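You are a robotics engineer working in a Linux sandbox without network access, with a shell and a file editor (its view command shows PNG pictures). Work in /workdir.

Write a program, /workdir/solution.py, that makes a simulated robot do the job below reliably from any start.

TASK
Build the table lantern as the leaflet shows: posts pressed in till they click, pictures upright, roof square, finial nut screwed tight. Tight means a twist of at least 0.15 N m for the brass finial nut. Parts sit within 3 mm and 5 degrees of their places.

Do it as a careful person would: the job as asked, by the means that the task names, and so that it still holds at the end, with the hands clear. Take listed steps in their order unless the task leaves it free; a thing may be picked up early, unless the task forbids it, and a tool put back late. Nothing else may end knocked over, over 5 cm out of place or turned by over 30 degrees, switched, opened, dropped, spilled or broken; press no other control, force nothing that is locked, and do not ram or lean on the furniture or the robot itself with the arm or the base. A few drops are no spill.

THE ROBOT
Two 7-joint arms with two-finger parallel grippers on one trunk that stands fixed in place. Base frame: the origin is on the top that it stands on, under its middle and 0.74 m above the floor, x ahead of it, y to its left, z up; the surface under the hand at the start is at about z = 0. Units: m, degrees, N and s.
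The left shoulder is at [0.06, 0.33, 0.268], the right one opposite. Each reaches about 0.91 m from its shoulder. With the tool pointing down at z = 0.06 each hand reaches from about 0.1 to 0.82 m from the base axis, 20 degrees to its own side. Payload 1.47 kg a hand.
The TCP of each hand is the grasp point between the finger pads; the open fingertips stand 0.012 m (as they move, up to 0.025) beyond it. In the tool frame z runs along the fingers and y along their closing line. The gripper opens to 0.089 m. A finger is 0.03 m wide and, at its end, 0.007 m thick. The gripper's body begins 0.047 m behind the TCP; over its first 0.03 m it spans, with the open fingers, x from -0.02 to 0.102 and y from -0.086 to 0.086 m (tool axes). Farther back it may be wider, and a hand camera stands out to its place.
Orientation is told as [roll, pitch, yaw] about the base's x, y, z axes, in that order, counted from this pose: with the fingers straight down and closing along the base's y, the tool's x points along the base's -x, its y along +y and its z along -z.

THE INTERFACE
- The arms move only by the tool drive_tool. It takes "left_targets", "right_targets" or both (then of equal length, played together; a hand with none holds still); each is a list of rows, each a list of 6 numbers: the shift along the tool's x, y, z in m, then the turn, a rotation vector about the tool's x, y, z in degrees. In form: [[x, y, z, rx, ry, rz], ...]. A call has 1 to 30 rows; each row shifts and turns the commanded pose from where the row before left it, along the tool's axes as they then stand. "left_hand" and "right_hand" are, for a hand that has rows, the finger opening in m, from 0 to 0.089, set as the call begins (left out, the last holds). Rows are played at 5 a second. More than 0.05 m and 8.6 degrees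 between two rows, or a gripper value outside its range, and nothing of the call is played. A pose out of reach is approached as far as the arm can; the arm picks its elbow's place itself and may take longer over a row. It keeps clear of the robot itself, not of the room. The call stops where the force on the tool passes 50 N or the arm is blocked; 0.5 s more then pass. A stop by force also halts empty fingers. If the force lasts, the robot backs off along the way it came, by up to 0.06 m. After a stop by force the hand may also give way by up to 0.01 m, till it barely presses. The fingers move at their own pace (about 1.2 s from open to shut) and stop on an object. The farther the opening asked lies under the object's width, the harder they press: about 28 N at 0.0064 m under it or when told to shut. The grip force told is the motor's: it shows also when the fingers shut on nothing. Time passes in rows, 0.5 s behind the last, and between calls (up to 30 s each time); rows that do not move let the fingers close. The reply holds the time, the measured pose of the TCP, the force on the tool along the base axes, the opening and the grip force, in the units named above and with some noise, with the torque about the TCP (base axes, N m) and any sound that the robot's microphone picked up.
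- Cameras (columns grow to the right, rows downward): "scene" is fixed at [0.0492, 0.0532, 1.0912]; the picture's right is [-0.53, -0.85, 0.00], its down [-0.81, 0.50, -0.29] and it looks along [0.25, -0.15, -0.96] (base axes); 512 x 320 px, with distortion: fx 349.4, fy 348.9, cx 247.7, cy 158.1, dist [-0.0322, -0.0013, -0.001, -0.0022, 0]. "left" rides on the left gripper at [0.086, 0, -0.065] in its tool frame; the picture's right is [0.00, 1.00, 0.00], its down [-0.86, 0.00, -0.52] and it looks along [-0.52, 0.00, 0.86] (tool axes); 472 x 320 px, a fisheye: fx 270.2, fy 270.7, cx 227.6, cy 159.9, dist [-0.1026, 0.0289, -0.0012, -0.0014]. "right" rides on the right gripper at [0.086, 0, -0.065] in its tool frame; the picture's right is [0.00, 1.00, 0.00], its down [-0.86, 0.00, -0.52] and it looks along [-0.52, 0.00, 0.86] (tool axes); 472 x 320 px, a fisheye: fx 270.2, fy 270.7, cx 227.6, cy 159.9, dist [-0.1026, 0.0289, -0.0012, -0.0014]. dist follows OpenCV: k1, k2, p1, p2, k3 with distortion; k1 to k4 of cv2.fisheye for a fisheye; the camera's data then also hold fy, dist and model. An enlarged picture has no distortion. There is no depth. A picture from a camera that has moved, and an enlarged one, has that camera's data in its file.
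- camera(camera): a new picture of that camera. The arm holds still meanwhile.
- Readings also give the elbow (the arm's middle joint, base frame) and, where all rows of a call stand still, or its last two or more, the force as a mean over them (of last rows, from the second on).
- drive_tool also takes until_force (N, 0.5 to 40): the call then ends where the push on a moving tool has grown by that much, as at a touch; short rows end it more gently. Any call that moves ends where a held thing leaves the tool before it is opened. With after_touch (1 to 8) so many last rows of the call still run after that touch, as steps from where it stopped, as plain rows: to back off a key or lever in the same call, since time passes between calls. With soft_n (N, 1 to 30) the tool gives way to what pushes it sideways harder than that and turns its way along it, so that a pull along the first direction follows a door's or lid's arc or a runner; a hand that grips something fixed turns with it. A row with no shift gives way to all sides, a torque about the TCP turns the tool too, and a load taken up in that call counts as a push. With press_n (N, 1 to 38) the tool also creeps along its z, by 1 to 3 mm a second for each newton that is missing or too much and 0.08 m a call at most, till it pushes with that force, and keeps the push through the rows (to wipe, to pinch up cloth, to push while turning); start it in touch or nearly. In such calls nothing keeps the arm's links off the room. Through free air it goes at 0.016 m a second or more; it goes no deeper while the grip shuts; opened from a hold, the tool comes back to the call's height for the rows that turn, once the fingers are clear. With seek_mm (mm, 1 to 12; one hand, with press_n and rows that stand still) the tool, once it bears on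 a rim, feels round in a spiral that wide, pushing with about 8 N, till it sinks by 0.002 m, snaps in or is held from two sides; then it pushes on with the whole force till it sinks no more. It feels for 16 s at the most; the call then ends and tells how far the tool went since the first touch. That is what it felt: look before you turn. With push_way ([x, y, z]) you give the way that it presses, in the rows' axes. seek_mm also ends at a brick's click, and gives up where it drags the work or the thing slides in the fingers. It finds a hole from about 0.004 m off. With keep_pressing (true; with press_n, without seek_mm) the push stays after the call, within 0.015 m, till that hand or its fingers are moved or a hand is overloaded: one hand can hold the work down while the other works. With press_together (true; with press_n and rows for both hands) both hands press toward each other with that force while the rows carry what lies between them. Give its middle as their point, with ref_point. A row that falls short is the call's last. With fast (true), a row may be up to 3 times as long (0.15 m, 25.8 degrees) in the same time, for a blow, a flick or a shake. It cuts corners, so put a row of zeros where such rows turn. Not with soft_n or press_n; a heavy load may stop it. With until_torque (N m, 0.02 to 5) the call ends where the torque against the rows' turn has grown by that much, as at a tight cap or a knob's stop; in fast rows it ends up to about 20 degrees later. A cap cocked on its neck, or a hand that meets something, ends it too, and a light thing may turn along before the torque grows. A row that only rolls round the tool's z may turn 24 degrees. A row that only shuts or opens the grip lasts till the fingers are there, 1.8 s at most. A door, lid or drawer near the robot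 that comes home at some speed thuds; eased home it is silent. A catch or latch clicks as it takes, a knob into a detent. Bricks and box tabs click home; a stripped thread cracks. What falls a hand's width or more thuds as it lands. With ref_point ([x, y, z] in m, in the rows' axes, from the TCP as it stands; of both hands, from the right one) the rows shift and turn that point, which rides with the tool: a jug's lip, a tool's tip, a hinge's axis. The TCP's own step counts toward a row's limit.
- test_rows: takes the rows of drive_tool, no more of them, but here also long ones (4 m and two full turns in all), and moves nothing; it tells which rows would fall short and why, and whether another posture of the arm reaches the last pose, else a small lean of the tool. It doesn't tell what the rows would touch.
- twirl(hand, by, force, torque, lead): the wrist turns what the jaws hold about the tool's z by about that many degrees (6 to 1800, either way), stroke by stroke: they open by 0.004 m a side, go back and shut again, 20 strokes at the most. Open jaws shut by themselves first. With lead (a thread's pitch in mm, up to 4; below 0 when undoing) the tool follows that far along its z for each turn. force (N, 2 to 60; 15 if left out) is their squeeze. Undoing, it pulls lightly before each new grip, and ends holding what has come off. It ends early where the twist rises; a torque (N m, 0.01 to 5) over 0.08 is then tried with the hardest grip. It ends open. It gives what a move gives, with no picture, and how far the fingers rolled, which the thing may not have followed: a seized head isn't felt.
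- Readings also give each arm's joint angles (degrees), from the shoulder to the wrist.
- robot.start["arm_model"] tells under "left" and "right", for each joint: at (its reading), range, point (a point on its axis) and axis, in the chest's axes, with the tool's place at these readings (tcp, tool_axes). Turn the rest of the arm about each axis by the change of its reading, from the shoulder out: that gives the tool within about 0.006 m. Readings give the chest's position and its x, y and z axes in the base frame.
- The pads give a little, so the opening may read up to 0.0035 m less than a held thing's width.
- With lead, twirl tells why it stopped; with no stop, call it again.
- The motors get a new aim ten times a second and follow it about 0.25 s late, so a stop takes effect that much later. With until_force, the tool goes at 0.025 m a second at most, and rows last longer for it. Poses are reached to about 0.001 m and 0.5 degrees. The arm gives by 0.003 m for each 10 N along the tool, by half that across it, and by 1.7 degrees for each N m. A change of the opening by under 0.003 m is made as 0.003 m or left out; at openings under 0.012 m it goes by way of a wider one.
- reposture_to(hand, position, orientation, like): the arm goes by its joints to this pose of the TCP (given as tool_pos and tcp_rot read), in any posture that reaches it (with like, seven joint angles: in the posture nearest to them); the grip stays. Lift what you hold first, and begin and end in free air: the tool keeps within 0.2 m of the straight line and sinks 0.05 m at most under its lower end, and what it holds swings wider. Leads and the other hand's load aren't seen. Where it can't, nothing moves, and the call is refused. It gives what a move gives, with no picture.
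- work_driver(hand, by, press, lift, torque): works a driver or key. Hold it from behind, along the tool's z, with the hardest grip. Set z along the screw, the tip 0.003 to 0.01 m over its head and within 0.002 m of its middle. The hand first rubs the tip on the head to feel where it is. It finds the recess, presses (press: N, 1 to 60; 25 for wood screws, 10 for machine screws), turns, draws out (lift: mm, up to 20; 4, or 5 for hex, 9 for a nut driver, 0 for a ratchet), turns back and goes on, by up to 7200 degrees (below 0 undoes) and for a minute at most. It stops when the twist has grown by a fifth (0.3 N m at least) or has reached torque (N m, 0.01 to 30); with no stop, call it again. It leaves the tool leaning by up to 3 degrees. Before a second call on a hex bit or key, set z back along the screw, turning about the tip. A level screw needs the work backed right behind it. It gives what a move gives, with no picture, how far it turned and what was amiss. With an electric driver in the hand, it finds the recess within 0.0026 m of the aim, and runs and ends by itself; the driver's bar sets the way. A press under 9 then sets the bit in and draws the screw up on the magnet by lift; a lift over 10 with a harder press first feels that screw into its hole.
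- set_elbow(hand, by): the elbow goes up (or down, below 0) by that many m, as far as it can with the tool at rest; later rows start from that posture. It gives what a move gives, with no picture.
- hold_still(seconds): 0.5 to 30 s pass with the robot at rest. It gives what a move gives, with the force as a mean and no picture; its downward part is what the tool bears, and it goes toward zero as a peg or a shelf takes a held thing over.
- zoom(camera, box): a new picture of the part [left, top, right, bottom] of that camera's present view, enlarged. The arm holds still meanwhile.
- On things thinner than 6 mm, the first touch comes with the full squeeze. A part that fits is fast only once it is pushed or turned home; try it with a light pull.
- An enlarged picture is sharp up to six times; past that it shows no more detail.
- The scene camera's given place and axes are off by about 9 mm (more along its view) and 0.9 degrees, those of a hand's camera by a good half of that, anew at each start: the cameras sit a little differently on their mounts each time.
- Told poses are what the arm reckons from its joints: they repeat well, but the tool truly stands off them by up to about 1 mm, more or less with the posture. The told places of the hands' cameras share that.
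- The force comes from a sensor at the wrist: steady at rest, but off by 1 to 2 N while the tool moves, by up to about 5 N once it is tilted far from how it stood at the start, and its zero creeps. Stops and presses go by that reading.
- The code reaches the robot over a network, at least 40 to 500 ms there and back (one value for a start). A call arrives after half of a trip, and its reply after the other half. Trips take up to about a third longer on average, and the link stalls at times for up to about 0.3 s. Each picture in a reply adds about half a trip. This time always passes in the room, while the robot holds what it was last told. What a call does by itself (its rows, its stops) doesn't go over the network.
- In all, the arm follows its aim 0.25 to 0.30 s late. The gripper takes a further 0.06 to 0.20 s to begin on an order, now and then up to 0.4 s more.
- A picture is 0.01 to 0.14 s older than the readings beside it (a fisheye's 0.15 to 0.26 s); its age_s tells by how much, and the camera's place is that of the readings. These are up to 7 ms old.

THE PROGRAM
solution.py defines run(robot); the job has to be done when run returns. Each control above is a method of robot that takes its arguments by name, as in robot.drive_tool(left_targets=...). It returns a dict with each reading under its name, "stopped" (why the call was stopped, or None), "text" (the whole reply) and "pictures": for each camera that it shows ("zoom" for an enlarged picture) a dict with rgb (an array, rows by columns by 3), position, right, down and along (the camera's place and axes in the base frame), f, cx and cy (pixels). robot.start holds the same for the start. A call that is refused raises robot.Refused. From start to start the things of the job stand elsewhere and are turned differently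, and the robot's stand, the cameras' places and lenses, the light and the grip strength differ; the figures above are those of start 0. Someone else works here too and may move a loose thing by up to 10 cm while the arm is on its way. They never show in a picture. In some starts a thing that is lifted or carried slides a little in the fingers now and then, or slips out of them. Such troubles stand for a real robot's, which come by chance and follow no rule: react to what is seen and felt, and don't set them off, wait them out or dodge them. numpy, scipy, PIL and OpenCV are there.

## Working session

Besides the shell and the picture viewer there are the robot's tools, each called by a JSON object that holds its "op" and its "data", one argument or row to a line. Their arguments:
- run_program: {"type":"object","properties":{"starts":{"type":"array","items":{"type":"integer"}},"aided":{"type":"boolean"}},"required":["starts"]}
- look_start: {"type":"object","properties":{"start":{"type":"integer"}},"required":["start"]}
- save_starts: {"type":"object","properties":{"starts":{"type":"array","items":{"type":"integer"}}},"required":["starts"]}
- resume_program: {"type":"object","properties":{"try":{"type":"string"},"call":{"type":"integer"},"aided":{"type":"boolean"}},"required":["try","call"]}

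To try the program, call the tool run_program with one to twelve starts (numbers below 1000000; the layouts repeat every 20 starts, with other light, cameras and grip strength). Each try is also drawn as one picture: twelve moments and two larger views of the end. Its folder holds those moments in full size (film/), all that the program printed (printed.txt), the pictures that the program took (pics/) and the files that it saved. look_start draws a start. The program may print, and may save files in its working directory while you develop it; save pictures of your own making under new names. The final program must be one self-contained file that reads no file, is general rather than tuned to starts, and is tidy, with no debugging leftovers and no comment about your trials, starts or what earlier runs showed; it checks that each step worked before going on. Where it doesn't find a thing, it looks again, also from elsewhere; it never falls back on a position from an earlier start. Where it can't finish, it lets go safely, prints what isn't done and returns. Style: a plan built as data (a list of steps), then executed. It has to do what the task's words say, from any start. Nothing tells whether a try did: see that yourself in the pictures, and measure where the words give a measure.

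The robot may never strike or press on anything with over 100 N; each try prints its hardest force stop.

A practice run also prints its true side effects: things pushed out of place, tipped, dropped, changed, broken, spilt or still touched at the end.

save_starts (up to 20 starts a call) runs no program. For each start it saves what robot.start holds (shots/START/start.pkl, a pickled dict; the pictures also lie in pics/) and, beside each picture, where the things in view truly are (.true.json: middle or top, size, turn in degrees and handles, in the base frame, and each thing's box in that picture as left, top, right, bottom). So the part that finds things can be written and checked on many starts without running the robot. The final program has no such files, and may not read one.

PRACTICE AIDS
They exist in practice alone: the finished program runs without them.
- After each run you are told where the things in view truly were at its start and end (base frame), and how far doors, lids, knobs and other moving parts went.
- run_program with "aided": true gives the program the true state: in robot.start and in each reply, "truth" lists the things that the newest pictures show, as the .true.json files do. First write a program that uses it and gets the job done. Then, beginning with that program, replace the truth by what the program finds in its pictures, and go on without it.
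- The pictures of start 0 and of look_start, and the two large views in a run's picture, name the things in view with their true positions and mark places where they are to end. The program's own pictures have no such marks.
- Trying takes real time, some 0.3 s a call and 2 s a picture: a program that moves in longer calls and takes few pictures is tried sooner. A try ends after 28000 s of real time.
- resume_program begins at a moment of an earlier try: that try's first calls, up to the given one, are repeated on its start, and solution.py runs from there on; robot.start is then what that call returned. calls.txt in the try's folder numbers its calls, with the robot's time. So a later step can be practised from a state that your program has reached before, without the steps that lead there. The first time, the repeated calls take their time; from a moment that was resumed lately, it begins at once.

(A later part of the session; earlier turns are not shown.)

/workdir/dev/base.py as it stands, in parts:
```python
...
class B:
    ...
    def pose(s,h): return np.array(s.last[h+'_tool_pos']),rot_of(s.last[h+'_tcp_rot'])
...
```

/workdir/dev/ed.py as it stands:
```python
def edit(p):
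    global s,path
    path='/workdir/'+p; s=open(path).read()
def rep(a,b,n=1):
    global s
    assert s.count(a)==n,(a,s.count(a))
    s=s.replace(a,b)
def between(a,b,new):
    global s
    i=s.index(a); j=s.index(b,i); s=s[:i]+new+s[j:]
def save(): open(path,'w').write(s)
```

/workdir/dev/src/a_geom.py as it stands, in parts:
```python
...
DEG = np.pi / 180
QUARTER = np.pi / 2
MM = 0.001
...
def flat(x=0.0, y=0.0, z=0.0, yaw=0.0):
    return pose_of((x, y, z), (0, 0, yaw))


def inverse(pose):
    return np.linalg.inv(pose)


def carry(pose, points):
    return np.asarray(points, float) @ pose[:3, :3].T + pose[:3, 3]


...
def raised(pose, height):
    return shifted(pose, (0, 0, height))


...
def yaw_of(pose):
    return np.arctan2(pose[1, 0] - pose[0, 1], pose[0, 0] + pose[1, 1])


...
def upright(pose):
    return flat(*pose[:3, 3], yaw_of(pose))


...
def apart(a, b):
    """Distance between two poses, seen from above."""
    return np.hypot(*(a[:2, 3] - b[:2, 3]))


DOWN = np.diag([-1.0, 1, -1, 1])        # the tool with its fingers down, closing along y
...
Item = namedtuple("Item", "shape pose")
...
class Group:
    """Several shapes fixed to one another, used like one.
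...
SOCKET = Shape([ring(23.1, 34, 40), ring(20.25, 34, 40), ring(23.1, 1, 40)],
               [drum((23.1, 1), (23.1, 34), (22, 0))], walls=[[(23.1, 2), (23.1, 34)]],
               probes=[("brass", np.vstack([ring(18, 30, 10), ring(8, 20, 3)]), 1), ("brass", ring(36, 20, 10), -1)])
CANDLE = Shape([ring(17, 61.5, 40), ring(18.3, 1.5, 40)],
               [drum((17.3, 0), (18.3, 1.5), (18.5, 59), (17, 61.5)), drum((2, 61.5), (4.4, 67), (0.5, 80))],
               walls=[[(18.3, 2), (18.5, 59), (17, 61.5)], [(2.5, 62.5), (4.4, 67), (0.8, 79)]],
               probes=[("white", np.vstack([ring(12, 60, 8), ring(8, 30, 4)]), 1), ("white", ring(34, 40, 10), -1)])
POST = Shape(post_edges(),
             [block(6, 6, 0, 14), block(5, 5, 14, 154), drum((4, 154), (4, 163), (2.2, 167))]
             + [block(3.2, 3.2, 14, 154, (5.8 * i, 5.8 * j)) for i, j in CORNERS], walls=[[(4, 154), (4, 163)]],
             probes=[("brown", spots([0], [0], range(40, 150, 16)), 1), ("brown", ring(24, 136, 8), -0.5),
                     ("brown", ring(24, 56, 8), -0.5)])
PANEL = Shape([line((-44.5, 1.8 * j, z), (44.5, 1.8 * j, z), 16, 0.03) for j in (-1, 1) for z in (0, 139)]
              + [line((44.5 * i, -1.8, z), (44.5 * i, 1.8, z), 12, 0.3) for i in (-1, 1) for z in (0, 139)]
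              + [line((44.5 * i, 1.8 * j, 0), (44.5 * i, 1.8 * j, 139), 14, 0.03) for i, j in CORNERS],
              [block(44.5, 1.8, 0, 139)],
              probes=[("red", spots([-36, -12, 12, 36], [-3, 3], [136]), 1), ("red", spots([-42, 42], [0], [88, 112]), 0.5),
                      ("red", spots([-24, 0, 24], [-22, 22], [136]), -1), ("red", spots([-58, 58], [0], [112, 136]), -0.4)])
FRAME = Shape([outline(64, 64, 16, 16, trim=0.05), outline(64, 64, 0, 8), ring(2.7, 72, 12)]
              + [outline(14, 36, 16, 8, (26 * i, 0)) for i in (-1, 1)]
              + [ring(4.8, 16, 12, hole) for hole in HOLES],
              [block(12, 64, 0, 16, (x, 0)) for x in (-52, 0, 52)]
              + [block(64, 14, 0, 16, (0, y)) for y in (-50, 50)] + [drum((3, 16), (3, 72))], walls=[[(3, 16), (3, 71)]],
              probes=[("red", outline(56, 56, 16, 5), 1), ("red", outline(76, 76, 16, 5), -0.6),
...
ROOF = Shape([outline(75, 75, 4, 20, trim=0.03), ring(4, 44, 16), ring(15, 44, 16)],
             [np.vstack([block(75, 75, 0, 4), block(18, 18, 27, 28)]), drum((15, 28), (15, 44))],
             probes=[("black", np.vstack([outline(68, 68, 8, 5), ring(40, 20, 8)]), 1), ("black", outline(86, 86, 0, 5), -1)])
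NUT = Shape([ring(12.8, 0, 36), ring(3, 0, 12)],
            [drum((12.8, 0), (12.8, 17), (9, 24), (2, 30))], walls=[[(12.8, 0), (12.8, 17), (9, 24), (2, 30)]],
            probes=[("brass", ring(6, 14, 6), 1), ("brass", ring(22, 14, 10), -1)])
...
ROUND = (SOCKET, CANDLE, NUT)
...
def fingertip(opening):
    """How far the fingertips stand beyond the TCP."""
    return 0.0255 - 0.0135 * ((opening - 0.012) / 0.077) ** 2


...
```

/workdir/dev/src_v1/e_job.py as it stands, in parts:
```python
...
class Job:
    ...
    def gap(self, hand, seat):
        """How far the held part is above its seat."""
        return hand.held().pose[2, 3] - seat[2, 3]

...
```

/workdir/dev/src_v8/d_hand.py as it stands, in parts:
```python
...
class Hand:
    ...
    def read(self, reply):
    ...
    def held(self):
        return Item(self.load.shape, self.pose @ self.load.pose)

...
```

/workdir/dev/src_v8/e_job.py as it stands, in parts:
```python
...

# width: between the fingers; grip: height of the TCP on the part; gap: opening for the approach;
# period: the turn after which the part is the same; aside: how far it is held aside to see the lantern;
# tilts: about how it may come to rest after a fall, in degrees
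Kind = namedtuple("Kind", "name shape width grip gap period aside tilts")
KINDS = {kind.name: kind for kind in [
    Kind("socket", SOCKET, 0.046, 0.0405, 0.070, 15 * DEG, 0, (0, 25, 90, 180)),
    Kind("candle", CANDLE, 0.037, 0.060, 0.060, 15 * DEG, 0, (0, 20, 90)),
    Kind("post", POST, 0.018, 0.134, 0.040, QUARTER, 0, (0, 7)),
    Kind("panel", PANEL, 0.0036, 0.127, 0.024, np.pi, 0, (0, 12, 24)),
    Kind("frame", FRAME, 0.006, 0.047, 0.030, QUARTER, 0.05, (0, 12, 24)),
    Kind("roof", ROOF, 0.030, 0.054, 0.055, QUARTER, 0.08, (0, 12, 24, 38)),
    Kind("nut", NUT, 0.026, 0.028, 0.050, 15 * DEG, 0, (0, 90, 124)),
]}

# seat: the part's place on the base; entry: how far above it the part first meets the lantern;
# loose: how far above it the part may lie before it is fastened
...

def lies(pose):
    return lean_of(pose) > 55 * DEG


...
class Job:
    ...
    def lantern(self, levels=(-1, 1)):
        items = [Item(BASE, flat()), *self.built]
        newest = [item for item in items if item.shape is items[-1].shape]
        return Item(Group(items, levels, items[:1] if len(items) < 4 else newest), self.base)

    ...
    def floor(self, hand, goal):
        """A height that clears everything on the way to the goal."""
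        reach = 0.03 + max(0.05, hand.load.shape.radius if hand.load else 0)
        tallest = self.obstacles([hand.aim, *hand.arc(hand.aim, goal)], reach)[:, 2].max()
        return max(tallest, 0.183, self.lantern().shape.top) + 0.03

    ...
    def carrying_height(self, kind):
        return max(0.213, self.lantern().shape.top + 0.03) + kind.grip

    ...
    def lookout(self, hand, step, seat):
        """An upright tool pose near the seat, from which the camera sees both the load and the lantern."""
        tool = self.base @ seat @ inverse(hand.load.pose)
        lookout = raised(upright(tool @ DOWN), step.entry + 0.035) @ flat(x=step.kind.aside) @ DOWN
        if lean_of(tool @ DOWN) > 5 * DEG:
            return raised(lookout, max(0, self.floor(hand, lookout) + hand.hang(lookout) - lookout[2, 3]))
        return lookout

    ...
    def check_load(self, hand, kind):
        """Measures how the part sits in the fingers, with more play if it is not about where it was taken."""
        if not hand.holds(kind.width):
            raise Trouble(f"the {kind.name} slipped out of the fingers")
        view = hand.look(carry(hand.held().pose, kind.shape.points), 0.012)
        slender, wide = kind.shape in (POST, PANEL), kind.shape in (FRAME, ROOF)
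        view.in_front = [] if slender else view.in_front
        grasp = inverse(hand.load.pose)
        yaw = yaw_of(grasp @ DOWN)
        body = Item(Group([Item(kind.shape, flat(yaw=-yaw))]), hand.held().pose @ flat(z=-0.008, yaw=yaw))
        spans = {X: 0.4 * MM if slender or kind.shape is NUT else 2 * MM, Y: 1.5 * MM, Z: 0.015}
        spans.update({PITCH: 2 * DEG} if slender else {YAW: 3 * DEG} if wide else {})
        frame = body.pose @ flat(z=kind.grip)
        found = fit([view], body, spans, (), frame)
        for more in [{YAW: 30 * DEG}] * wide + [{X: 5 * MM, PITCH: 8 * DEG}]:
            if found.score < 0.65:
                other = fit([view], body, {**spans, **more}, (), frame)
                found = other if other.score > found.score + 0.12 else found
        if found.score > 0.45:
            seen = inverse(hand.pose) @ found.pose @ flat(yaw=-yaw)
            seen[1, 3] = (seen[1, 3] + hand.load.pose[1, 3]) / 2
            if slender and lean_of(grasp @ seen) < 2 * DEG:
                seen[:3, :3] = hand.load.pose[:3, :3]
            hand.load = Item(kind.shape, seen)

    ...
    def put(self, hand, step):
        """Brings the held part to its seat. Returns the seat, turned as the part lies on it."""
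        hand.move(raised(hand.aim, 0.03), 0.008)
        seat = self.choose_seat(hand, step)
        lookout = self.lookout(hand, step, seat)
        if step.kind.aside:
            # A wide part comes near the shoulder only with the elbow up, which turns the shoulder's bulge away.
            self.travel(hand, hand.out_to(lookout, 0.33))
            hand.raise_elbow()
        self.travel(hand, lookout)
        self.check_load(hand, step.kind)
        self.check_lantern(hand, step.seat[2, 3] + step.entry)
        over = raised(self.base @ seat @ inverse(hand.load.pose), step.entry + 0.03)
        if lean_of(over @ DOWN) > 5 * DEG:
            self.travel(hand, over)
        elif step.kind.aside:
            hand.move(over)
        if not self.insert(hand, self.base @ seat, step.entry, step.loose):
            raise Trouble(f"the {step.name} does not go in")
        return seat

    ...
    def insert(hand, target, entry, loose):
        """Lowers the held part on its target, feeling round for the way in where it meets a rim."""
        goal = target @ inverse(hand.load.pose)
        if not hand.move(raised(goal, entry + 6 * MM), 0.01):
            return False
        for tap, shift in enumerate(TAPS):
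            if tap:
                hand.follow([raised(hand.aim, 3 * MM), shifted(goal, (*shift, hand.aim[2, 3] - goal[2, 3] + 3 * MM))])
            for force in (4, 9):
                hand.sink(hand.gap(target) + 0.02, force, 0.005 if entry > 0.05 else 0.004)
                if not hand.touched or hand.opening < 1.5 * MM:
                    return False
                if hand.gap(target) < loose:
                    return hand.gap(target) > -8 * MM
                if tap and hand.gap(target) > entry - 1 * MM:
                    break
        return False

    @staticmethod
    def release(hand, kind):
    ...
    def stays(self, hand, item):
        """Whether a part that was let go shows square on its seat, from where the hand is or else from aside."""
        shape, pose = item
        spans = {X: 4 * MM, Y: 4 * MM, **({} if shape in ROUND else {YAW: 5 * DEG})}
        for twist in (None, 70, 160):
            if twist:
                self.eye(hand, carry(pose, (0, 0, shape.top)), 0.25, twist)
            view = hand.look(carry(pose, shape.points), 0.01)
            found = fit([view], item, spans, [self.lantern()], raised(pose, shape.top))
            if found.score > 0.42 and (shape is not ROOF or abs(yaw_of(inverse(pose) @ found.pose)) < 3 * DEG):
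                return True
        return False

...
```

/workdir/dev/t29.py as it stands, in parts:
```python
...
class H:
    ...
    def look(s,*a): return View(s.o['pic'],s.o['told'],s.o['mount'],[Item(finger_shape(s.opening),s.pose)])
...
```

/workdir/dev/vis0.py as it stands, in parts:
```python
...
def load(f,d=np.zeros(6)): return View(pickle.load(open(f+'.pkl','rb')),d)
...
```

```bash
cd /workdir; cp -r dev/src dev/src_v9; python3 - <<'EOF'
exec(open('/workdir/dev/ed.py').read())
edit('dev/src/e_job.py')
rep('''        view = hand.look(carry(hand.held().pose, kind.shape.points), 0.012)
        slender''','''        depth = hand.load.pose[2, 3] - kind.shape.top
        play = fingertip(kind.width) - depth
        view = hand.look(carry(hand.held().pose, kind.shape.points), 0.012)
        slender''')
rep("hand.held().pose @ flat(z=-0.008, yaw=yaw))","hand.held().pose @ flat(z=0.003 - play / 2, yaw=yaw))")
rep("Y: 1.5 * MM, Z: 0.015}","Y: 1.5 * MM, Z: 0.003 + play / 2}")
save()
EOF
(python3 dev/t29.py panel,frame > /tmp/a.txt &  python3 dev/t29.py post,roof,socket,candle,nut > /tmp/b.txt; wait); cat /tmp/a.txt /tmp/b.txt
```

```text
73 028_start68 167 panel 1  slide 16.7 err -0.4 turn 0.0 tilt 0.3 true 0 0.97/102
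289 032_start80 194 panel 2  slide 21.6 err -0.1 turn 0.0 tilt 0.3 true 0 0.87/128
396 033_start209 287 top frame  slide 30.7 err -0.2 turn 1.0 tilt 0.1 true 0 0.93/168
485 035_start244 315 top frame  slide -0.1 err 0.5 turn 1.6 tilt 0.0 true 0 0.97/119
530 035_start255 167 panel 1  slide 28.0 err 0.4 turn 0.0 tilt 0.2 true 0 0.87/128
531 035_start255 175 panel 1 again slide 22.6 err 21.6 turn 0.0 tilt 7.4 true 2 0.80/127
532 035_start255 183 panel 1 again slide 21.8 err 22.5 turn 0.0 tilt 7.5 true 2 0.76/127
533 035_start255 191 panel 1 again slide 22.5 err 7.9 turn 0.0 tilt 7.4 true 3 0.70/128
534 035_start255 243 panel 1 again slide -2.6 err -15.1 turn 5.1 tilt 2.6 true 19 0.60/127 0.77/128
535 035_start255 295 panel 1 again slide -43.1 err -36.8 turn 0.0 tilt 7.2 true 32 0.49/128 0.69/128
18 027_start48 200 post 2  slide 0.3 err 3.9 turn 0.0 tilt 0.2 true 0 0.59/85 0.76/84
19 027_start48 217 post 3  slide 1.0 err 0.1 turn 0.0 tilt 0.1 true 0 0.54/94 0.49/96
20 027_start48 231 post 3 again slide -16.7 err -13.4 turn 7.7 tilt 7.8 true 5 0.42/104 0.65/88
21 027_start48 242 post 3 again slide -16.8 err -16.8 turn 0.0 tilt 0.1 true 5 0.39/104 0.44/103
22 027_start48 251 post 3 again slide -36.5 err -56.0 turn 0.0 tilt 2.1 true 5 0.52/107 0.52/106
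23 027_start48 259 post 3 again slide -36.9 err -65.1 turn 2.1 tilt 0.1 true 5 0.51/104 0.53/106
24 027_start48 267 post 3 again slide -35.0 err -59.0 turn 0.0 tilt 2.0 true 4 0.50/105 0.49/106
25 027_start48 275 post 3 again slide -34.0 err -34.0 turn 0.0 tilt 2.0 true 4 0.41/104 0.53/102
33 027_start59 213 post 4  slide 19.3 err -1.3 turn 2.2 tilt 2.3 true 3 0.81/104
44 028_start60 148 post 2  slide -0.7 err -0.6 turn 0.0 tilt 0.1 true 0 0.61/106 0.60/106
122 028_start75 115 post 2  slide -0.3 err 0.0 turn 0.0 tilt 0.1 true 0 0.64/105 0.66/106
231 029_start95 134 post 1  slide 12.8 err 0.2 turn 0.0 tilt 0.1 true 0 0.77/106
233 029_start95 166 post 3  slide 14.9 err 0.6 turn 0.0 tilt 0.1 true 1 0.82/106
234 029_start95 186 post 4  slide -0.2 err 0.3 turn 0.0 tilt 0.1 true 1 0.59/95 0.60/95
240 029_start95 307 roof  slide 4.4 err 0.2 turn 4.5 tilt 0.1 true 0 0.95/95
274 032_start74 154 post 4  slide 12.8 err -0.2 turn 0.0 tilt 0.1 true 0 0.81/108
285 032_start80 118 post 2  slide 0.3 err 0.3 turn 0.0 tilt 0.1 true 0 0.62/106 0.61/106
348 033_start200 148 candle  slide 0.4 err -2.9 turn 0.0 tilt 0.2 true 0 0.81/89
349 033_start200 167 post 1  slide -1.0 err -1.7 turn 0.0 tilt 0.3 true 0 0.53/85 0.55/86
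362 033_start202 101 post 1  slide -0.1 err 0.7 turn 0.0 tilt 0.1 true 0 0.65/105 0.68/105
397 033_start209 307 roof  slide 3.9 err 0.4 turn 2.3 tilt 0.2 true 0 1.00/93
417 033_start217 162 post 4  slide 0.2 err 0.2 turn 0.0 tilt 0.2 true 1 0.65/94 0.67/94
442 033_start219 132 post 3  slide 0.2 err -0.1 turn 0.0 tilt 15.1 true 15 0.63/101 0.62/103
socket 48 [-1.8 -0.8  0.3  1.   1.4]
candle 43 [-2.9 -2.1 -1.2 -0.5 -0.4]
post 178 [-65.1  -1.3   0.1   0.9   3.9]
roof 38 [-0.4 -0.3  0.4  0.9  1.3]
nut 36 [-0.6 -0.3  0.4  1.   1.3]<string>:427: RuntimeWarning: invalid value encountered in scalar power
Traceback (most recent call last):
  File "/workdir/dev/t29.py", line 21, in <module>
    try: Job.check_load(None,h,kind)
         ~~~~~~~~~~~~~~^^^^^^^^^^^^^
  File "<string>", line 1306, in check_load
  File "/workdir/dev/t29.py", line 15, in fit
    r=_f(*a,**k); LOG.append(f'{r.score:.2f}/{r.count}'); return r
  File "<string>", line 460, in fit
  File "<string>", line 428, in grid_search
ValueError: Number of samples, -3, must be non-negative.
```

```bash
cd /workdir; python3 - <<'EOF'
import glob,re
import numpy as np
rs={}
for f in glob.glob('runs/03[2359]_*/dev.txt')+glob.glob('runs/02[89]_*/dev.txt'):
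    t=open(f).read()
    for blk in t.split('STEP ')[1:]:
        name=blk.split('\n')[0]
        for m in re.finditer(r'chose (\w+).*polar \[\s*(\S+)\s+(\S+)\s*\]',blk):
            rs.setdefault(name[:4],[]).append(float(m[2]))
        g=[float(m[1]) for m in re.finditer(r'touch \[\S+ \S+ (\S+) ',blk)]
        if name.startswith('panel') and any(4<x<133 for x in g) or name.startswith('roof') and any(4<x<36 for x in g) or name.startswith('cand') and any(4<x<20 for x in g): print(f[5:18],name,g[:12])
for k,v in rs.items(): print(k,np.round(np.percentile(v,[0,50,90,100]),3))
EOF
```

```text
033_start209/ panel 1 [8.5, 0.3, 0.3]
035_start243/ panel 1 [5.8, 5.3, 5.1, 5.1, 5.1, 5.1, 5.1, 5.1, 5.1, 5.1, 4.9, 5.0]
035_start257/ panel 2 [150.4, 150.0, 149.9, 148.9, 148.6, 147.6, 148.3, 136.9, 136.3, 135.8, 136.1, 135.7]
035_start252/ panel 1 [45.4, 0.6, 0.6]
035_start255/ panel 1 [152.9, 152.4, 151.8, 151.1, 151.3, 150.3, 138.5, 138.1, 138.0, 137.5, 138.1, 137.9]
028_start70/d roof [44.0, 43.6, 41.7, 14.1, -1.9, -2.1]
028_start60/d roof [15.4, -0.7, -1.5]
028_start72/d panel 1 [88.0, 1.0, 0.9]
028_start64/d roof [15.6, -0.1, -0.1]
sock [0.12  0.34  0.516 0.57 ]
cand [0.24  0.425 0.54  0.62 ]
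post [0.27 0.47 0.57 0.62]
pane [0.14  0.27  0.348 0.54 ]
top  [0.15  0.23  0.303 0.39 ]
roof [0.4  0.48 0.56 0.6 ]
fini [0.18  0.375 0.535 0.57 ]
```

```bash
cd /workdir; cp dev/src_v9/e_job.py dev/src/e_job.py; python3 - <<'EOF'
exec(open('/workdir/dev/ed.py').read())
edit('dev/src/e_job.py')
between('# width: between the fingers','# seat: the part','''# width: between the fingers; grip: height of the TCP on the part; gap: opening for the approach;
# play: how far it may slide down in the fingers; period: the turn after which the part is the same;
# aside: how far it is held aside to see the lantern; tilts: about how it may rest after a fall, in degrees
Kind = namedtuple("Kind", "name shape width grip gap play period aside tilts")
KINDS = {kind.name: kind for kind in [
    Kind("socket", SOCKET, 0.046, 0.0405, 0.070, 0.017, 15 * DEG, 0, (0, 25, 90, 180)),
    Kind("candle", CANDLE, 0.037, 0.060, 0.060, 0.026, 15 * DEG, 0, (0, 20, 90)),
    Kind("post", POST, 0.018, 0.134, 0.040, 0.042, QUARTER, 0, (0, 7)),
    Kind("panel", PANEL, 0.0036, 0.127, 0.024, 0.038, np.pi, 0, (0, 12, 24)),
    Kind("frame", FRAME, 0.006, 0.047, 0.030, 0.048, QUARTER, 0.05, (0, 12, 24)),
    Kind("roof", ROOF, 0.030, 0.054, 0.055, 0.017, QUARTER, 0.08, (0, 12, 24, 38)),
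    Kind("nut", NUT, 0.026, 0.028, 0.050, 0.017, 15 * DEG, 0, (0, 90, 124)),
]}

''')
rep('''def lies(pose):''','''def clearance(load):
    """How far above other things a part is carried, so that it still clears them if it slides."""
    return max([0.03] + [kind.play for kind in KINDS.values() if load and load.shape is kind.shape])


def lies(pose):''')
rep("return max(tallest, 0.183, self.lantern().shape.top) + 0.03","return max(tallest, 0.183, self.lantern().shape.top) + clearance(hand.load)")
rep("return max(0.213, self.lantern().shape.top + 0.03) + kind.grip","return max(0.183, self.lantern().shape.top) + clearance(kind) + kind.grip")
rep("raised(upright(tool @ DOWN), step.entry + 0.035)","raised(upright(tool @ DOWN), step.entry + 0.005 + clearance(hand.load))")
rep("hand.load.pose), step.entry + 0.03)\n","hand.load.pose), step.entry + clearance(hand.load))\n")
rep('''        body = Item(Group([Item(kind.shape, flat(yaw=-yaw))]), hand.held().pose @ flat(z=-0.008, yaw=yaw))
        spans = {X: 0.4 * MM if slender or kind.shape is NUT else 2 * MM, Y: 1.5 * MM, Z: 0.015}
''','''        play = max(0.01, kind.play + kind.grip - hand.load.pose[2, 3])
        body = Item(Group([Item(kind.shape, flat(yaw=-yaw))]), hand.held().pose @ flat(z=0.003 - play / 2, yaw=yaw))
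        spans = {X: 0.4 * MM if slender or kind.shape is NUT else 2 * MM, Y: 1.5 * MM, Z: 0.003 + play / 2}
''')
rep('''                if tap and hand.gap(target) > entry - 1 * MM:
                    break
''','''                if tap and hand.gap(target) > entry - 1 * MM:
                    break
            if hand.gap(target) < entry - 0.06:
                break
''')
rep('''            if found.score > 0.42 and (shape is not ROOF or abs(yaw_of(inverse(pose) @ found.pose)) < 3 * DEG):
                return True''','''            square = apart(found.pose, pose) < 3.5 * MM and abs(yaw_of(inverse(pose) @ found.pose)) < 3 * DEG
            if square and found.score > (0.42 if shape in ROUND else 0.58):
                return True''')
save()
EOF
grep -n "Kind(" dev/*.py | head; python3 dev/build.py
```

```text
built 1632 lines
```

{"op": "run_program", "data": {
  "starts": [260,261,263,275,277,268,269,272],
  "aided": true
}}

```text
start 260: the program ran to its end; ended at 855 s after 363 calls; force stops 0; side effects: none; picture: runs/036_start260/film.png
truly, at the start (base frame, m): lantern base middle [0.31, -0.115, 0.015], turned -53.0 degrees; painted panel middle [0.257, -0.303, 0.076], turned -92.0 degrees; painted panel middle [0.301, -0.304, 0.076], turned -92.0 degrees; painted panel middle [0.349, -0.306, 0.076], turned -92.0 degrees; painted panel middle [0.397, -0.307, 0.076], turned -92.0 degrees; brass candle socket middle [0.498, -0.036, 0.017], turned 4.0 degrees; battery candle middle [0.488, 0.114, 0.04], turned -23.0 degrees; lantern top frame middle [0.193, -0.49, 0.036], turned -171.0 degrees; lantern roof middle [0.457, -0.538, 0.022], turned -109.0 degrees; lantern post middle [0.37, 0.244, 0.092], turned -79.0 degrees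; lantern post middle [0.379, 0.195, 0.092], turned -79.0 degrees; lantern post middle [0.389, 0.146, 0.092], turned -79.0 degrees; lantern post middle [0.399, 0.097, 0.092], turned -79.0 degrees; brass finial nut middle [0.212, 0.21, 0.015], turned -138.0 degrees; panel holder middle [0.327, -0.305, 0.015], turned -92.0 degrees; leaflet middle [0.654, -0.1, 0.133], turned -90.0 degrees
truly, at the end (base frame, m): lantern base middle [0.31, -0.116, 0.015], turned -52.0 degrees; painted panel middle [0.28, -0.077, 0.1], turned -142.0 degrees; painted panel middle [0.271, -0.146, 0.1], turned -52.0 degrees; painted panel middle [0.35, -0.086, 0.1], turned -52.0 degrees; painted panel middle [0.342, -0.156, 0.1], turned -142.0 degrees; lantern top frame middle [0.31, -0.116, 0.206], turned -52.0 degrees; lantern roof middle [0.31, -0.115, 0.208], turned -51.0 degrees; lantern post middle [0.24, -0.107, 0.1], turned -142.0 degrees; lantern post middle [0.319, -0.046, 0.1], turned -142.0 degrees; lantern post middle [0.38, -0.125, 0.1], turned -142.0 degrees; lantern post middle [0.301, -0.186, 0.1], turned -142.0 degrees; brass finial nut middle [0.31, -0.116, 0.245], turned -178.0 degrees
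finial nut: the right hand lost its load
The lantern is built.
cpu 101

start 261: the program ran to its end; ended at 1053 s after 364 calls; force stops 0; side effects: none; picture: runs/036_start261/film.png
truly, at the start (base frame, m): lantern base middle [0.414, -0.15, 0.015], turned 124.0 degrees; painted panel middle [0.238, -0.329, 0.076], turned -90.0 degrees; painted panel middle [0.282, -0.329, 0.076], turned -90.0 degrees; painted panel middle [0.33, -0.329, 0.076], turned -90.0 degrees; painted panel middle [0.378, -0.329, 0.076], turned -90.0 degrees; brass candle socket middle [0.243, -0.222, 0.017], turned -66.0 degrees; battery candle middle [0.503, 0.024, 0.04], turned -121.0 degrees; lantern top frame middle [0.338, -0.557, 0.036], turned -175.0 degrees; lantern roof middle [0.545, -0.512, 0.022], turned 51.0 degrees; lantern post middle [0.4, 0.19, 0.092], turned -102.0 degrees; lantern post middle [0.39, 0.141, 0.092], turned -102.0 degrees; lantern post middle [0.38, 0.092, 0.092], turned -102.0 degrees; lantern post middle [0.37, 0.043, 0.092], turned -102.0 degrees; brass finial nut middle [0.142, -0.082, 0.015], turned -127.0 degrees; post holder middle [0.385, 0.116, 0.011], turned -102.0 degrees; panel holder middle [0.308, -0.329, 0.015], turned -90.0 degrees
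truly, at the end (base frame, m): lantern base middle [0.415, -0.15, 0.015], turned 124.0 degrees; painted panel middle [0.387, -0.109, 0.1], turned 34.0 degrees; painted panel middle [0.374, -0.178, 0.1], turned -56.0 degrees; painted panel middle [0.443, -0.192, 0.1], turned -146.0 degrees; painted panel middle [0.456, -0.123, 0.1], turned -56.0 degrees; brass candle socket middle [0.415, -0.149, 0.031], turned -18.0 degrees; battery candle middle [0.415, -0.15, 0.059], turned -132.0 degrees; lantern top frame middle [0.415, -0.15, 0.206], turned -145.0 degrees; lantern roof middle [0.414, -0.151, 0.208], turned 125.0 degrees; lantern post middle [0.345, -0.136, 0.1], turned 124.0 degrees; lantern post middle [0.428, -0.081, 0.1], turned -146.0 degrees; lantern post middle [0.484, -0.164, 0.1], turned -146.0 degrees; lantern post middle [0.401, -0.22, 0.1], turned -146.0 degrees; brass finial nut middle [0.415, -0.15, 0.245], turned 176.0 degrees; red tape gun middle [0.284, 0.834, 0.029], turned 10.0 degrees; panel holder middle [0.308, -0.329, 0.015], turned -90.0 degrees
socket: the right hand lost its load
The lantern is built.
cpu 168

start 263: the program ran to its end; ended at 857 s after 319 calls; force stops 0; side effects: none; picture: runs/036_start263/film.png
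truly, at the start (base frame, m): lantern base middle [0.284, -0.016, 0.015], turned -130.0 degrees; painted panel middle [0.231, -0.211, 0.076], turned -90.0 degrees; painted panel middle [0.275, -0.211, 0.076], turned -90.0 degrees; painted panel middle [0.323, -0.211, 0.076], turned -90.0 degrees; painted panel middle [0.371, -0.211, 0.076], turned -90.0 degrees; brass candle socket middle [0.38, 0.204, 0.017], turned 70.0 degrees; battery candle middle [0.304, 0.338, 0.04], turned -99.0 degrees; lantern top frame middle [0.298, -0.44, 0.036], turned 104.0 degrees; lantern roof middle [0.603, -0.381, 0.022], turned 5.0 degrees; lantern post middle [0.496, 0.264, 0.092], turned -100.0 degrees; lantern post middle [0.487, 0.214, 0.092], turned -100.0 degrees; lantern post middle [0.479, 0.165, 0.092], turned -100.0 degrees; lantern post middle [0.47, 0.116, 0.092], turned -100.0 degrees; brass finial nut middle [0.123, 0.125, 0.015], turned 123.0 degrees; leaflet middle [0.654, 0.0, 0.133], turned -90.0 degrees; post holder middle [0.483, 0.19, 0.011], turned -100.0 degrees
truly, at the end (base frame, m): lantern base middle [0.284, -0.016, 0.015], turned -130.0 degrees; painted panel middle [0.253, -0.054, 0.1], turned -40.0 degrees; painted panel middle [0.323, -0.048, 0.1], turned -130.0 degrees; painted panel middle [0.316, 0.022, 0.1], turned -40.0 degrees; painted panel middle [0.246, 0.016, 0.1], turned -130.0 degrees; brass candle socket middle [0.285, -0.017, 0.031], turned 45.0 degrees; battery candle middle [0.284, -0.016, 0.059], turned -139.0 degrees; lantern top frame middle [0.284, -0.016, 0.206], turned 141.0 degrees; lantern roof middle [0.284, -0.016, 0.208], turned 51.0 degrees; lantern post middle [0.277, 0.054, 0.1], turned -130.0 degrees; lantern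 post middle [0.355, -0.01, 0.1], turned -130.0 degrees; lantern post middle [0.213, -0.023, 0.1], turned -130.0 degrees; lantern post middle [0.29, -0.087, 0.1], turned -130.0 degrees; brass finial nut middle [0.284, -0.016, 0.245], turned 121.0 degrees
The lantern is built.
cpu 70

start 275: the program ran to its end; ended at 963 s after 438 calls; force stops 0; side effects: none; picture: runs/036_start275/film.png
truly, at the start (base frame, m): lantern base middle [0.256, -0.096, 0.015], turned 179.0 degrees; painted panel middle [0.216, -0.285, 0.076], turned -74.0 degrees; painted panel middle [0.258, -0.274, 0.076], turned -74.0 degrees; painted panel middle [0.304, -0.261, 0.076], turned -74.0 degrees; painted panel middle [0.35, -0.248, 0.076], turned -74.0 degrees; brass candle socket middle [0.206, 0.062, 0.017], turned -147.0 degrees; battery candle middle [0.447, -0.207, 0.04], turned 0.0 degrees; lantern top frame middle [0.236, -0.46, 0.036], turned -83.0 degrees; lantern roof middle [0.447, -0.622, 0.022], turned 135.0 degrees; lantern post middle [0.431, 0.186, 0.092], turned -128.0 degrees; lantern post middle [0.4, 0.147, 0.092], turned -128.0 degrees; lantern post middle [0.37, 0.107, 0.092], turned -128.0 degrees; lantern post middle [0.339, 0.068, 0.092], turned -128.0 degrees; brass finial nut middle [0.202, 0.214, 0.015], turned -105.0 degrees; panel holder middle [0.283, -0.267, 0.015], turned -74.0 degrees; post holder middle [0.385, 0.127, 0.011], turned -128.0 degrees
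truly, at the end (base frame, m): lantern base middle [0.256, -0.096, 0.015], turned 179.0 degrees; painted panel middle [0.306, -0.096, 0.1], turned 89.0 degrees; painted panel middle [0.258, -0.045, 0.1], turned -1.0 degrees; painted panel middle [0.207, -0.094, 0.1], turned 89.0 degrees; painted panel middle [0.255, -0.145, 0.1], turned -1.0 degrees; lantern top frame middle [0.253, -0.092, 0.219], turned 0.0 degrees; lantern roof middle [0.253, -0.092, 0.221], turned -90.0 degrees; lantern post middle [0.307, -0.047, 0.1], turned -1.0 degrees; lantern post middle [0.305, -0.147, 0.1], turned -91.0 degrees; lantern post middle [0.205, -0.145, 0.1], turned 179.0 degrees; lantern post middle [0.207, -0.045, 0.1], turned -91.0 degrees; brass finial nut middle [0.253, -0.092, 0.258], turned -157.0 degrees
finial nut: the lantern is not where it was
finial nut: the lantern's base was not found
finial nut: the lantern's base was not found
finial nut: the lantern's base was not found
finial nut: the lantern's base was not found
Stopped, as the lantern's base was not found. Not done: finial nut.
cpu 95

start 277: the program ran to its end; ended at 802 s after 361 calls; force stops 0; side effects: none; picture: runs/036_start277/film.png
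truly, at the start (base frame, m): lantern base middle [0.242, -0.244, 0.015], turned 180.0 degrees; painted panel middle [0.28, -0.39, 0.076], turned -90.0 degrees; painted panel middle [0.324, -0.39, 0.076], turned -90.0 degrees; painted panel middle [0.372, -0.39, 0.076], turned -90.0 degrees; painted panel middle [0.42, -0.39, 0.076], turned -90.0 degrees; brass candle socket middle [0.292, -0.079, 0.017], turned 23.0 degrees; battery candle middle [0.262, 0.013, 0.04], turned -139.0 degrees; lantern top frame middle [0.123, -0.484, 0.036], turned -62.0 degrees; lantern roof middle [0.432, -0.632, 0.022], turned 143.0 degrees; lantern post middle [0.454, 0.077, 0.092], turned -84.0 degrees; lantern post middle [0.46, 0.027, 0.092], turned -84.0 degrees; lantern post middle [0.465, -0.023, 0.092], turned -84.0 degrees; lantern post middle [0.471, -0.072, 0.092], turned -84.0 degrees; brass finial nut middle [0.406, -0.174, 0.015], turned 116.0 degrees; panel holder middle [0.35, -0.39, 0.015], turned -90.0 degrees; post holder middle [0.462, 0.002, 0.011], turned -84.0 degrees
truly, at the end (base frame, m): lantern base middle [0.241, -0.245, 0.015], turned 180.0 degrees; painted panel middle [0.291, -0.244, 0.1], turned -90.0 degrees; painted panel middle [0.241, -0.195, 0.1], turned 0.0 degrees; painted panel middle [0.192, -0.245, 0.1], turned 90.0 degrees; painted panel middle [0.242, -0.295, 0.1], turned 180.0 degrees; lantern top frame middle [0.241, -0.245, 0.206], turned -179.0 degrees; lantern roof middle [0.241, -0.245, 0.208], turned 92.0 degrees; lantern post middle [0.191, -0.294, 0.1], turned 90.0 degrees; lantern post middle [0.191, -0.194, 0.1], turned -90.0 degrees; lantern post middle [0.291, -0.195, 0.1], turned -90.0 degrees; lantern post middle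 [0.291, -0.295, 0.1], turned -90.0 degrees; brass finial nut middle [0.241, -0.245, 0.245], turned 112.0 degrees; red tape gun middle [0.284, 0.784, 0.029], turned 10.0 degrees; panel holder middle [0.35, -0.39, 0.015], turned -90.0 degrees
roof: the right hand lost its load
The lantern is built.
cpu 113

start 268: the program ran to its end; ended at 677 s after 295 calls; force stops 0; side effects: none; picture: runs/036_start268/film.png
truly, at the start (base frame, m): lantern base middle [0.324, -0.195, 0.015], turned -75.0 degrees; painted panel middle [0.251, -0.398, 0.076], turned -88.0 degrees; painted panel middle [0.295, -0.396, 0.076], turned -88.0 degrees; painted panel middle [0.343, -0.395, 0.076], turned -88.0 degrees; painted panel middle [0.391, -0.393, 0.076], turned -88.0 degrees; brass candle socket middle [0.117, -0.054, 0.017], turned -178.0 degrees; battery candle middle [0.2, 0.004, 0.04], turned -14.0 degrees; lantern top frame middle [0.073, -0.477, 0.036], turned -179.0 degrees; lantern roof middle [0.445, -0.587, 0.022], turned -135.0 degrees; lantern post middle [0.387, 0.128, 0.092], turned -110.0 degrees; lantern post middle [0.37, 0.081, 0.092], turned -110.0 degrees; lantern post middle [0.352, 0.034, 0.092], turned -110.0 degrees; lantern post middle [0.335, -0.013, 0.092], turned -110.0 degrees; brass finial nut middle [0.142, -0.111, 0.015], turned 130.0 degrees; panel holder middle [0.321, -0.395, 0.015], turned -88.0 degrees; leaflet middle [0.557, -0.191, 0.133], turned -90.0 degrees
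truly, at the end (base frame, m): lantern base middle [0.324, -0.195, 0.015], turned -75.0 degrees; painted panel middle [0.337, -0.243, 0.1], turned 15.0 degrees; painted panel middle [0.373, -0.182, 0.1], turned -75.0 degrees; painted panel middle [0.312, -0.147, 0.1], turned 15.0 degrees; painted panel middle [0.276, -0.209, 0.1], turned -75.0 degrees; brass candle socket middle [0.325, -0.195, 0.031], turned 123.0 degrees; battery candle middle [0.326, -0.195, 0.059], turned -59.0 degrees; lantern top frame middle [0.324, -0.195, 0.206], turned -74.0 degrees; lantern roof middle [0.324, -0.196, 0.208], turned 16.0 degrees; lantern post middle [0.386, -0.23, 0.1], turned -165.0 degrees; lantern post middle [0.289, -0.256, 0.1], turned -165.0 degrees; lantern post middle [0.263, -0.16, 0.1], turned -75.0 degrees; lantern post middle [0.36, -0.134, 0.1], turned -165.0 degrees; brass finial nut middle [0.324, -0.195, 0.245], turned 68.0 degrees; panel holder middle [0.321, -0.395, 0.015], turned -88.0 degrees; red tape gun middle [0.184, 0.784, 0.029], turned 10.0 degrees
The lantern is built.
cpu 69

start 269: the program ran to its end; ended at 688 s after 310 calls; force stops 0; side effects: none; picture: runs/036_start269/film.png
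truly, at the start (base frame, m): lantern base middle [0.256, -0.13, 0.015], turned -101.0 degrees; painted panel middle [0.288, -0.31, 0.076], turned -92.0 degrees; painted panel middle [0.332, -0.311, 0.076], turned -92.0 degrees; painted panel middle [0.38, -0.312, 0.076], turned -92.0 degrees; painted panel middle [0.428, -0.313, 0.076], turned -92.0 degrees; brass candle socket middle [0.395, 0.247, 0.017], turned 85.0 degrees; battery candle middle [0.412, -0.123, 0.04], turned 119.0 degrees; lantern top frame middle [0.229, -0.49, 0.036], turned 94.0 degrees; lantern roof middle [0.56, -0.549, 0.022], turned 162.0 degrees; lantern post middle [0.428, 0.159, 0.092], turned -86.0 degrees; lantern post middle [0.432, 0.109, 0.092], turned -86.0 degrees; lantern post middle [0.435, 0.059, 0.092], turned -86.0 degrees; lantern post middle [0.438, 0.009, 0.092], turned -86.0 degrees; brass finial nut middle [0.244, 0.052, 0.015], turned 124.0 degrees; post holder middle [0.433, 0.084, 0.011], turned -86.0 degrees; panel holder middle [0.358, -0.311, 0.015], turned -92.0 degrees
truly, at the end (base frame, m): lantern base middle [0.256, -0.13, 0.015], turned -101.0 degrees; painted panel middle [0.208, -0.12, 0.1], turned -101.0 degrees; painted panel middle [0.247, -0.178, 0.1], turned -11.0 degrees; painted panel middle [0.266, -0.08, 0.1], turned -11.0 degrees; painted panel middle [0.306, -0.139, 0.1], turned -101.0 degrees; brass candle socket middle [0.256, -0.13, 0.031], turned 74.0 degrees; battery candle middle [0.256, -0.13, 0.059], turned 123.0 degrees; lantern top frame middle [0.256, -0.13, 0.206], turned 170.0 degrees; lantern roof middle [0.256, -0.129, 0.208], turned 170.0 degrees; lantern post middle [0.296, -0.188, 0.1], turned -101.0 degrees; lantern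 post middle [0.198, -0.169, 0.1], turned -11.0 degrees; lantern post middle [0.217, -0.071, 0.1], turned -101.0 degrees; lantern post middle [0.315, -0.09, 0.1], turned -101.0 degrees; brass finial nut middle [0.256, -0.13, 0.245], turned 93.0 degrees
The lantern is built.
cpu 66

start 272: the program ran to its end; ended at 878 s after 370 calls; force stops 0; side effects: none; picture: runs/036_start272/film.png
truly, at the start (base frame, m): lantern base middle [0.273, -0.189, 0.015], turned 68.0 degrees; painted panel middle [0.252, -0.411, 0.076], turned -75.0 degrees; painted panel middle [0.295, -0.4, 0.076], turned -75.0 degrees; painted panel middle [0.341, -0.387, 0.076], turned -75.0 degrees; painted panel middle [0.387, -0.375, 0.076], turned -75.0 degrees; brass candle socket middle [0.102, -0.014, 0.017], turned -153.0 degrees; battery candle middle [0.318, 0.146, 0.04], turned 57.0 degrees; lantern top frame middle [0.111, -0.564, 0.036], turned -58.0 degrees; lantern roof middle [0.389, -0.627, 0.022], turned -142.0 degrees; lantern post middle [0.448, 0.081, 0.092], turned -90.0 degrees; lantern post middle [0.449, 0.031, 0.092], turned -90.0 degrees; lantern post middle [0.449, -0.019, 0.092], turned -90.0 degrees; lantern post middle [0.449, -0.069, 0.092], turned -90.0 degrees; brass finial nut middle [0.264, -0.036, 0.015], turned 27.0 degrees; panel holder middle [0.32, -0.393, 0.015], turned -75.0 degrees; leaflet middle [0.617, -0.205, 0.133], turned -88.0 degrees
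truly, at the end (base frame, m): lantern base middle [0.273, -0.189, 0.015], turned 68.0 degrees; painted panel middle [0.255, -0.235, 0.1], turned -22.0 degrees; painted panel middle [0.32, -0.208, 0.1], turned 69.0 degrees; painted panel middle [0.227, -0.17, 0.1], turned -111.0 degrees; painted panel middle [0.292, -0.143, 0.1], turned -21.0 degrees; brass candle socket middle [0.274, -0.189, 0.031], turned 172.0 degrees; battery candle middle [0.274, -0.189, 0.059], turned 35.0 degrees; lantern top frame middle [0.273, -0.19, 0.206], turned 69.0 degrees; lantern roof middle [0.273, -0.19, 0.208], turned -22.0 degrees; lantern post middle [0.338, -0.161, 0.1], turned -111.0 degrees; lantern post middle [0.301, -0.254, 0.1], turned -111.0 degrees; lantern post middle [0.208, -0.217, 0.1], turned -21.0 degrees; lantern post middle [0.245, -0.124, 0.1], turned -111.0 degrees; brass finial nut middle [0.273, -0.19, 0.245], turned -13.0 degrees; red tape gun middle [0.284, 0.784, 0.029], turned 10.0 degrees; panel holder middle [0.32, -0.393, 0.015], turned -75.0 degrees
socket: the socket is not where it was
socket: the fingers did not close on the socket
The lantern is built.
cpu 130
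```

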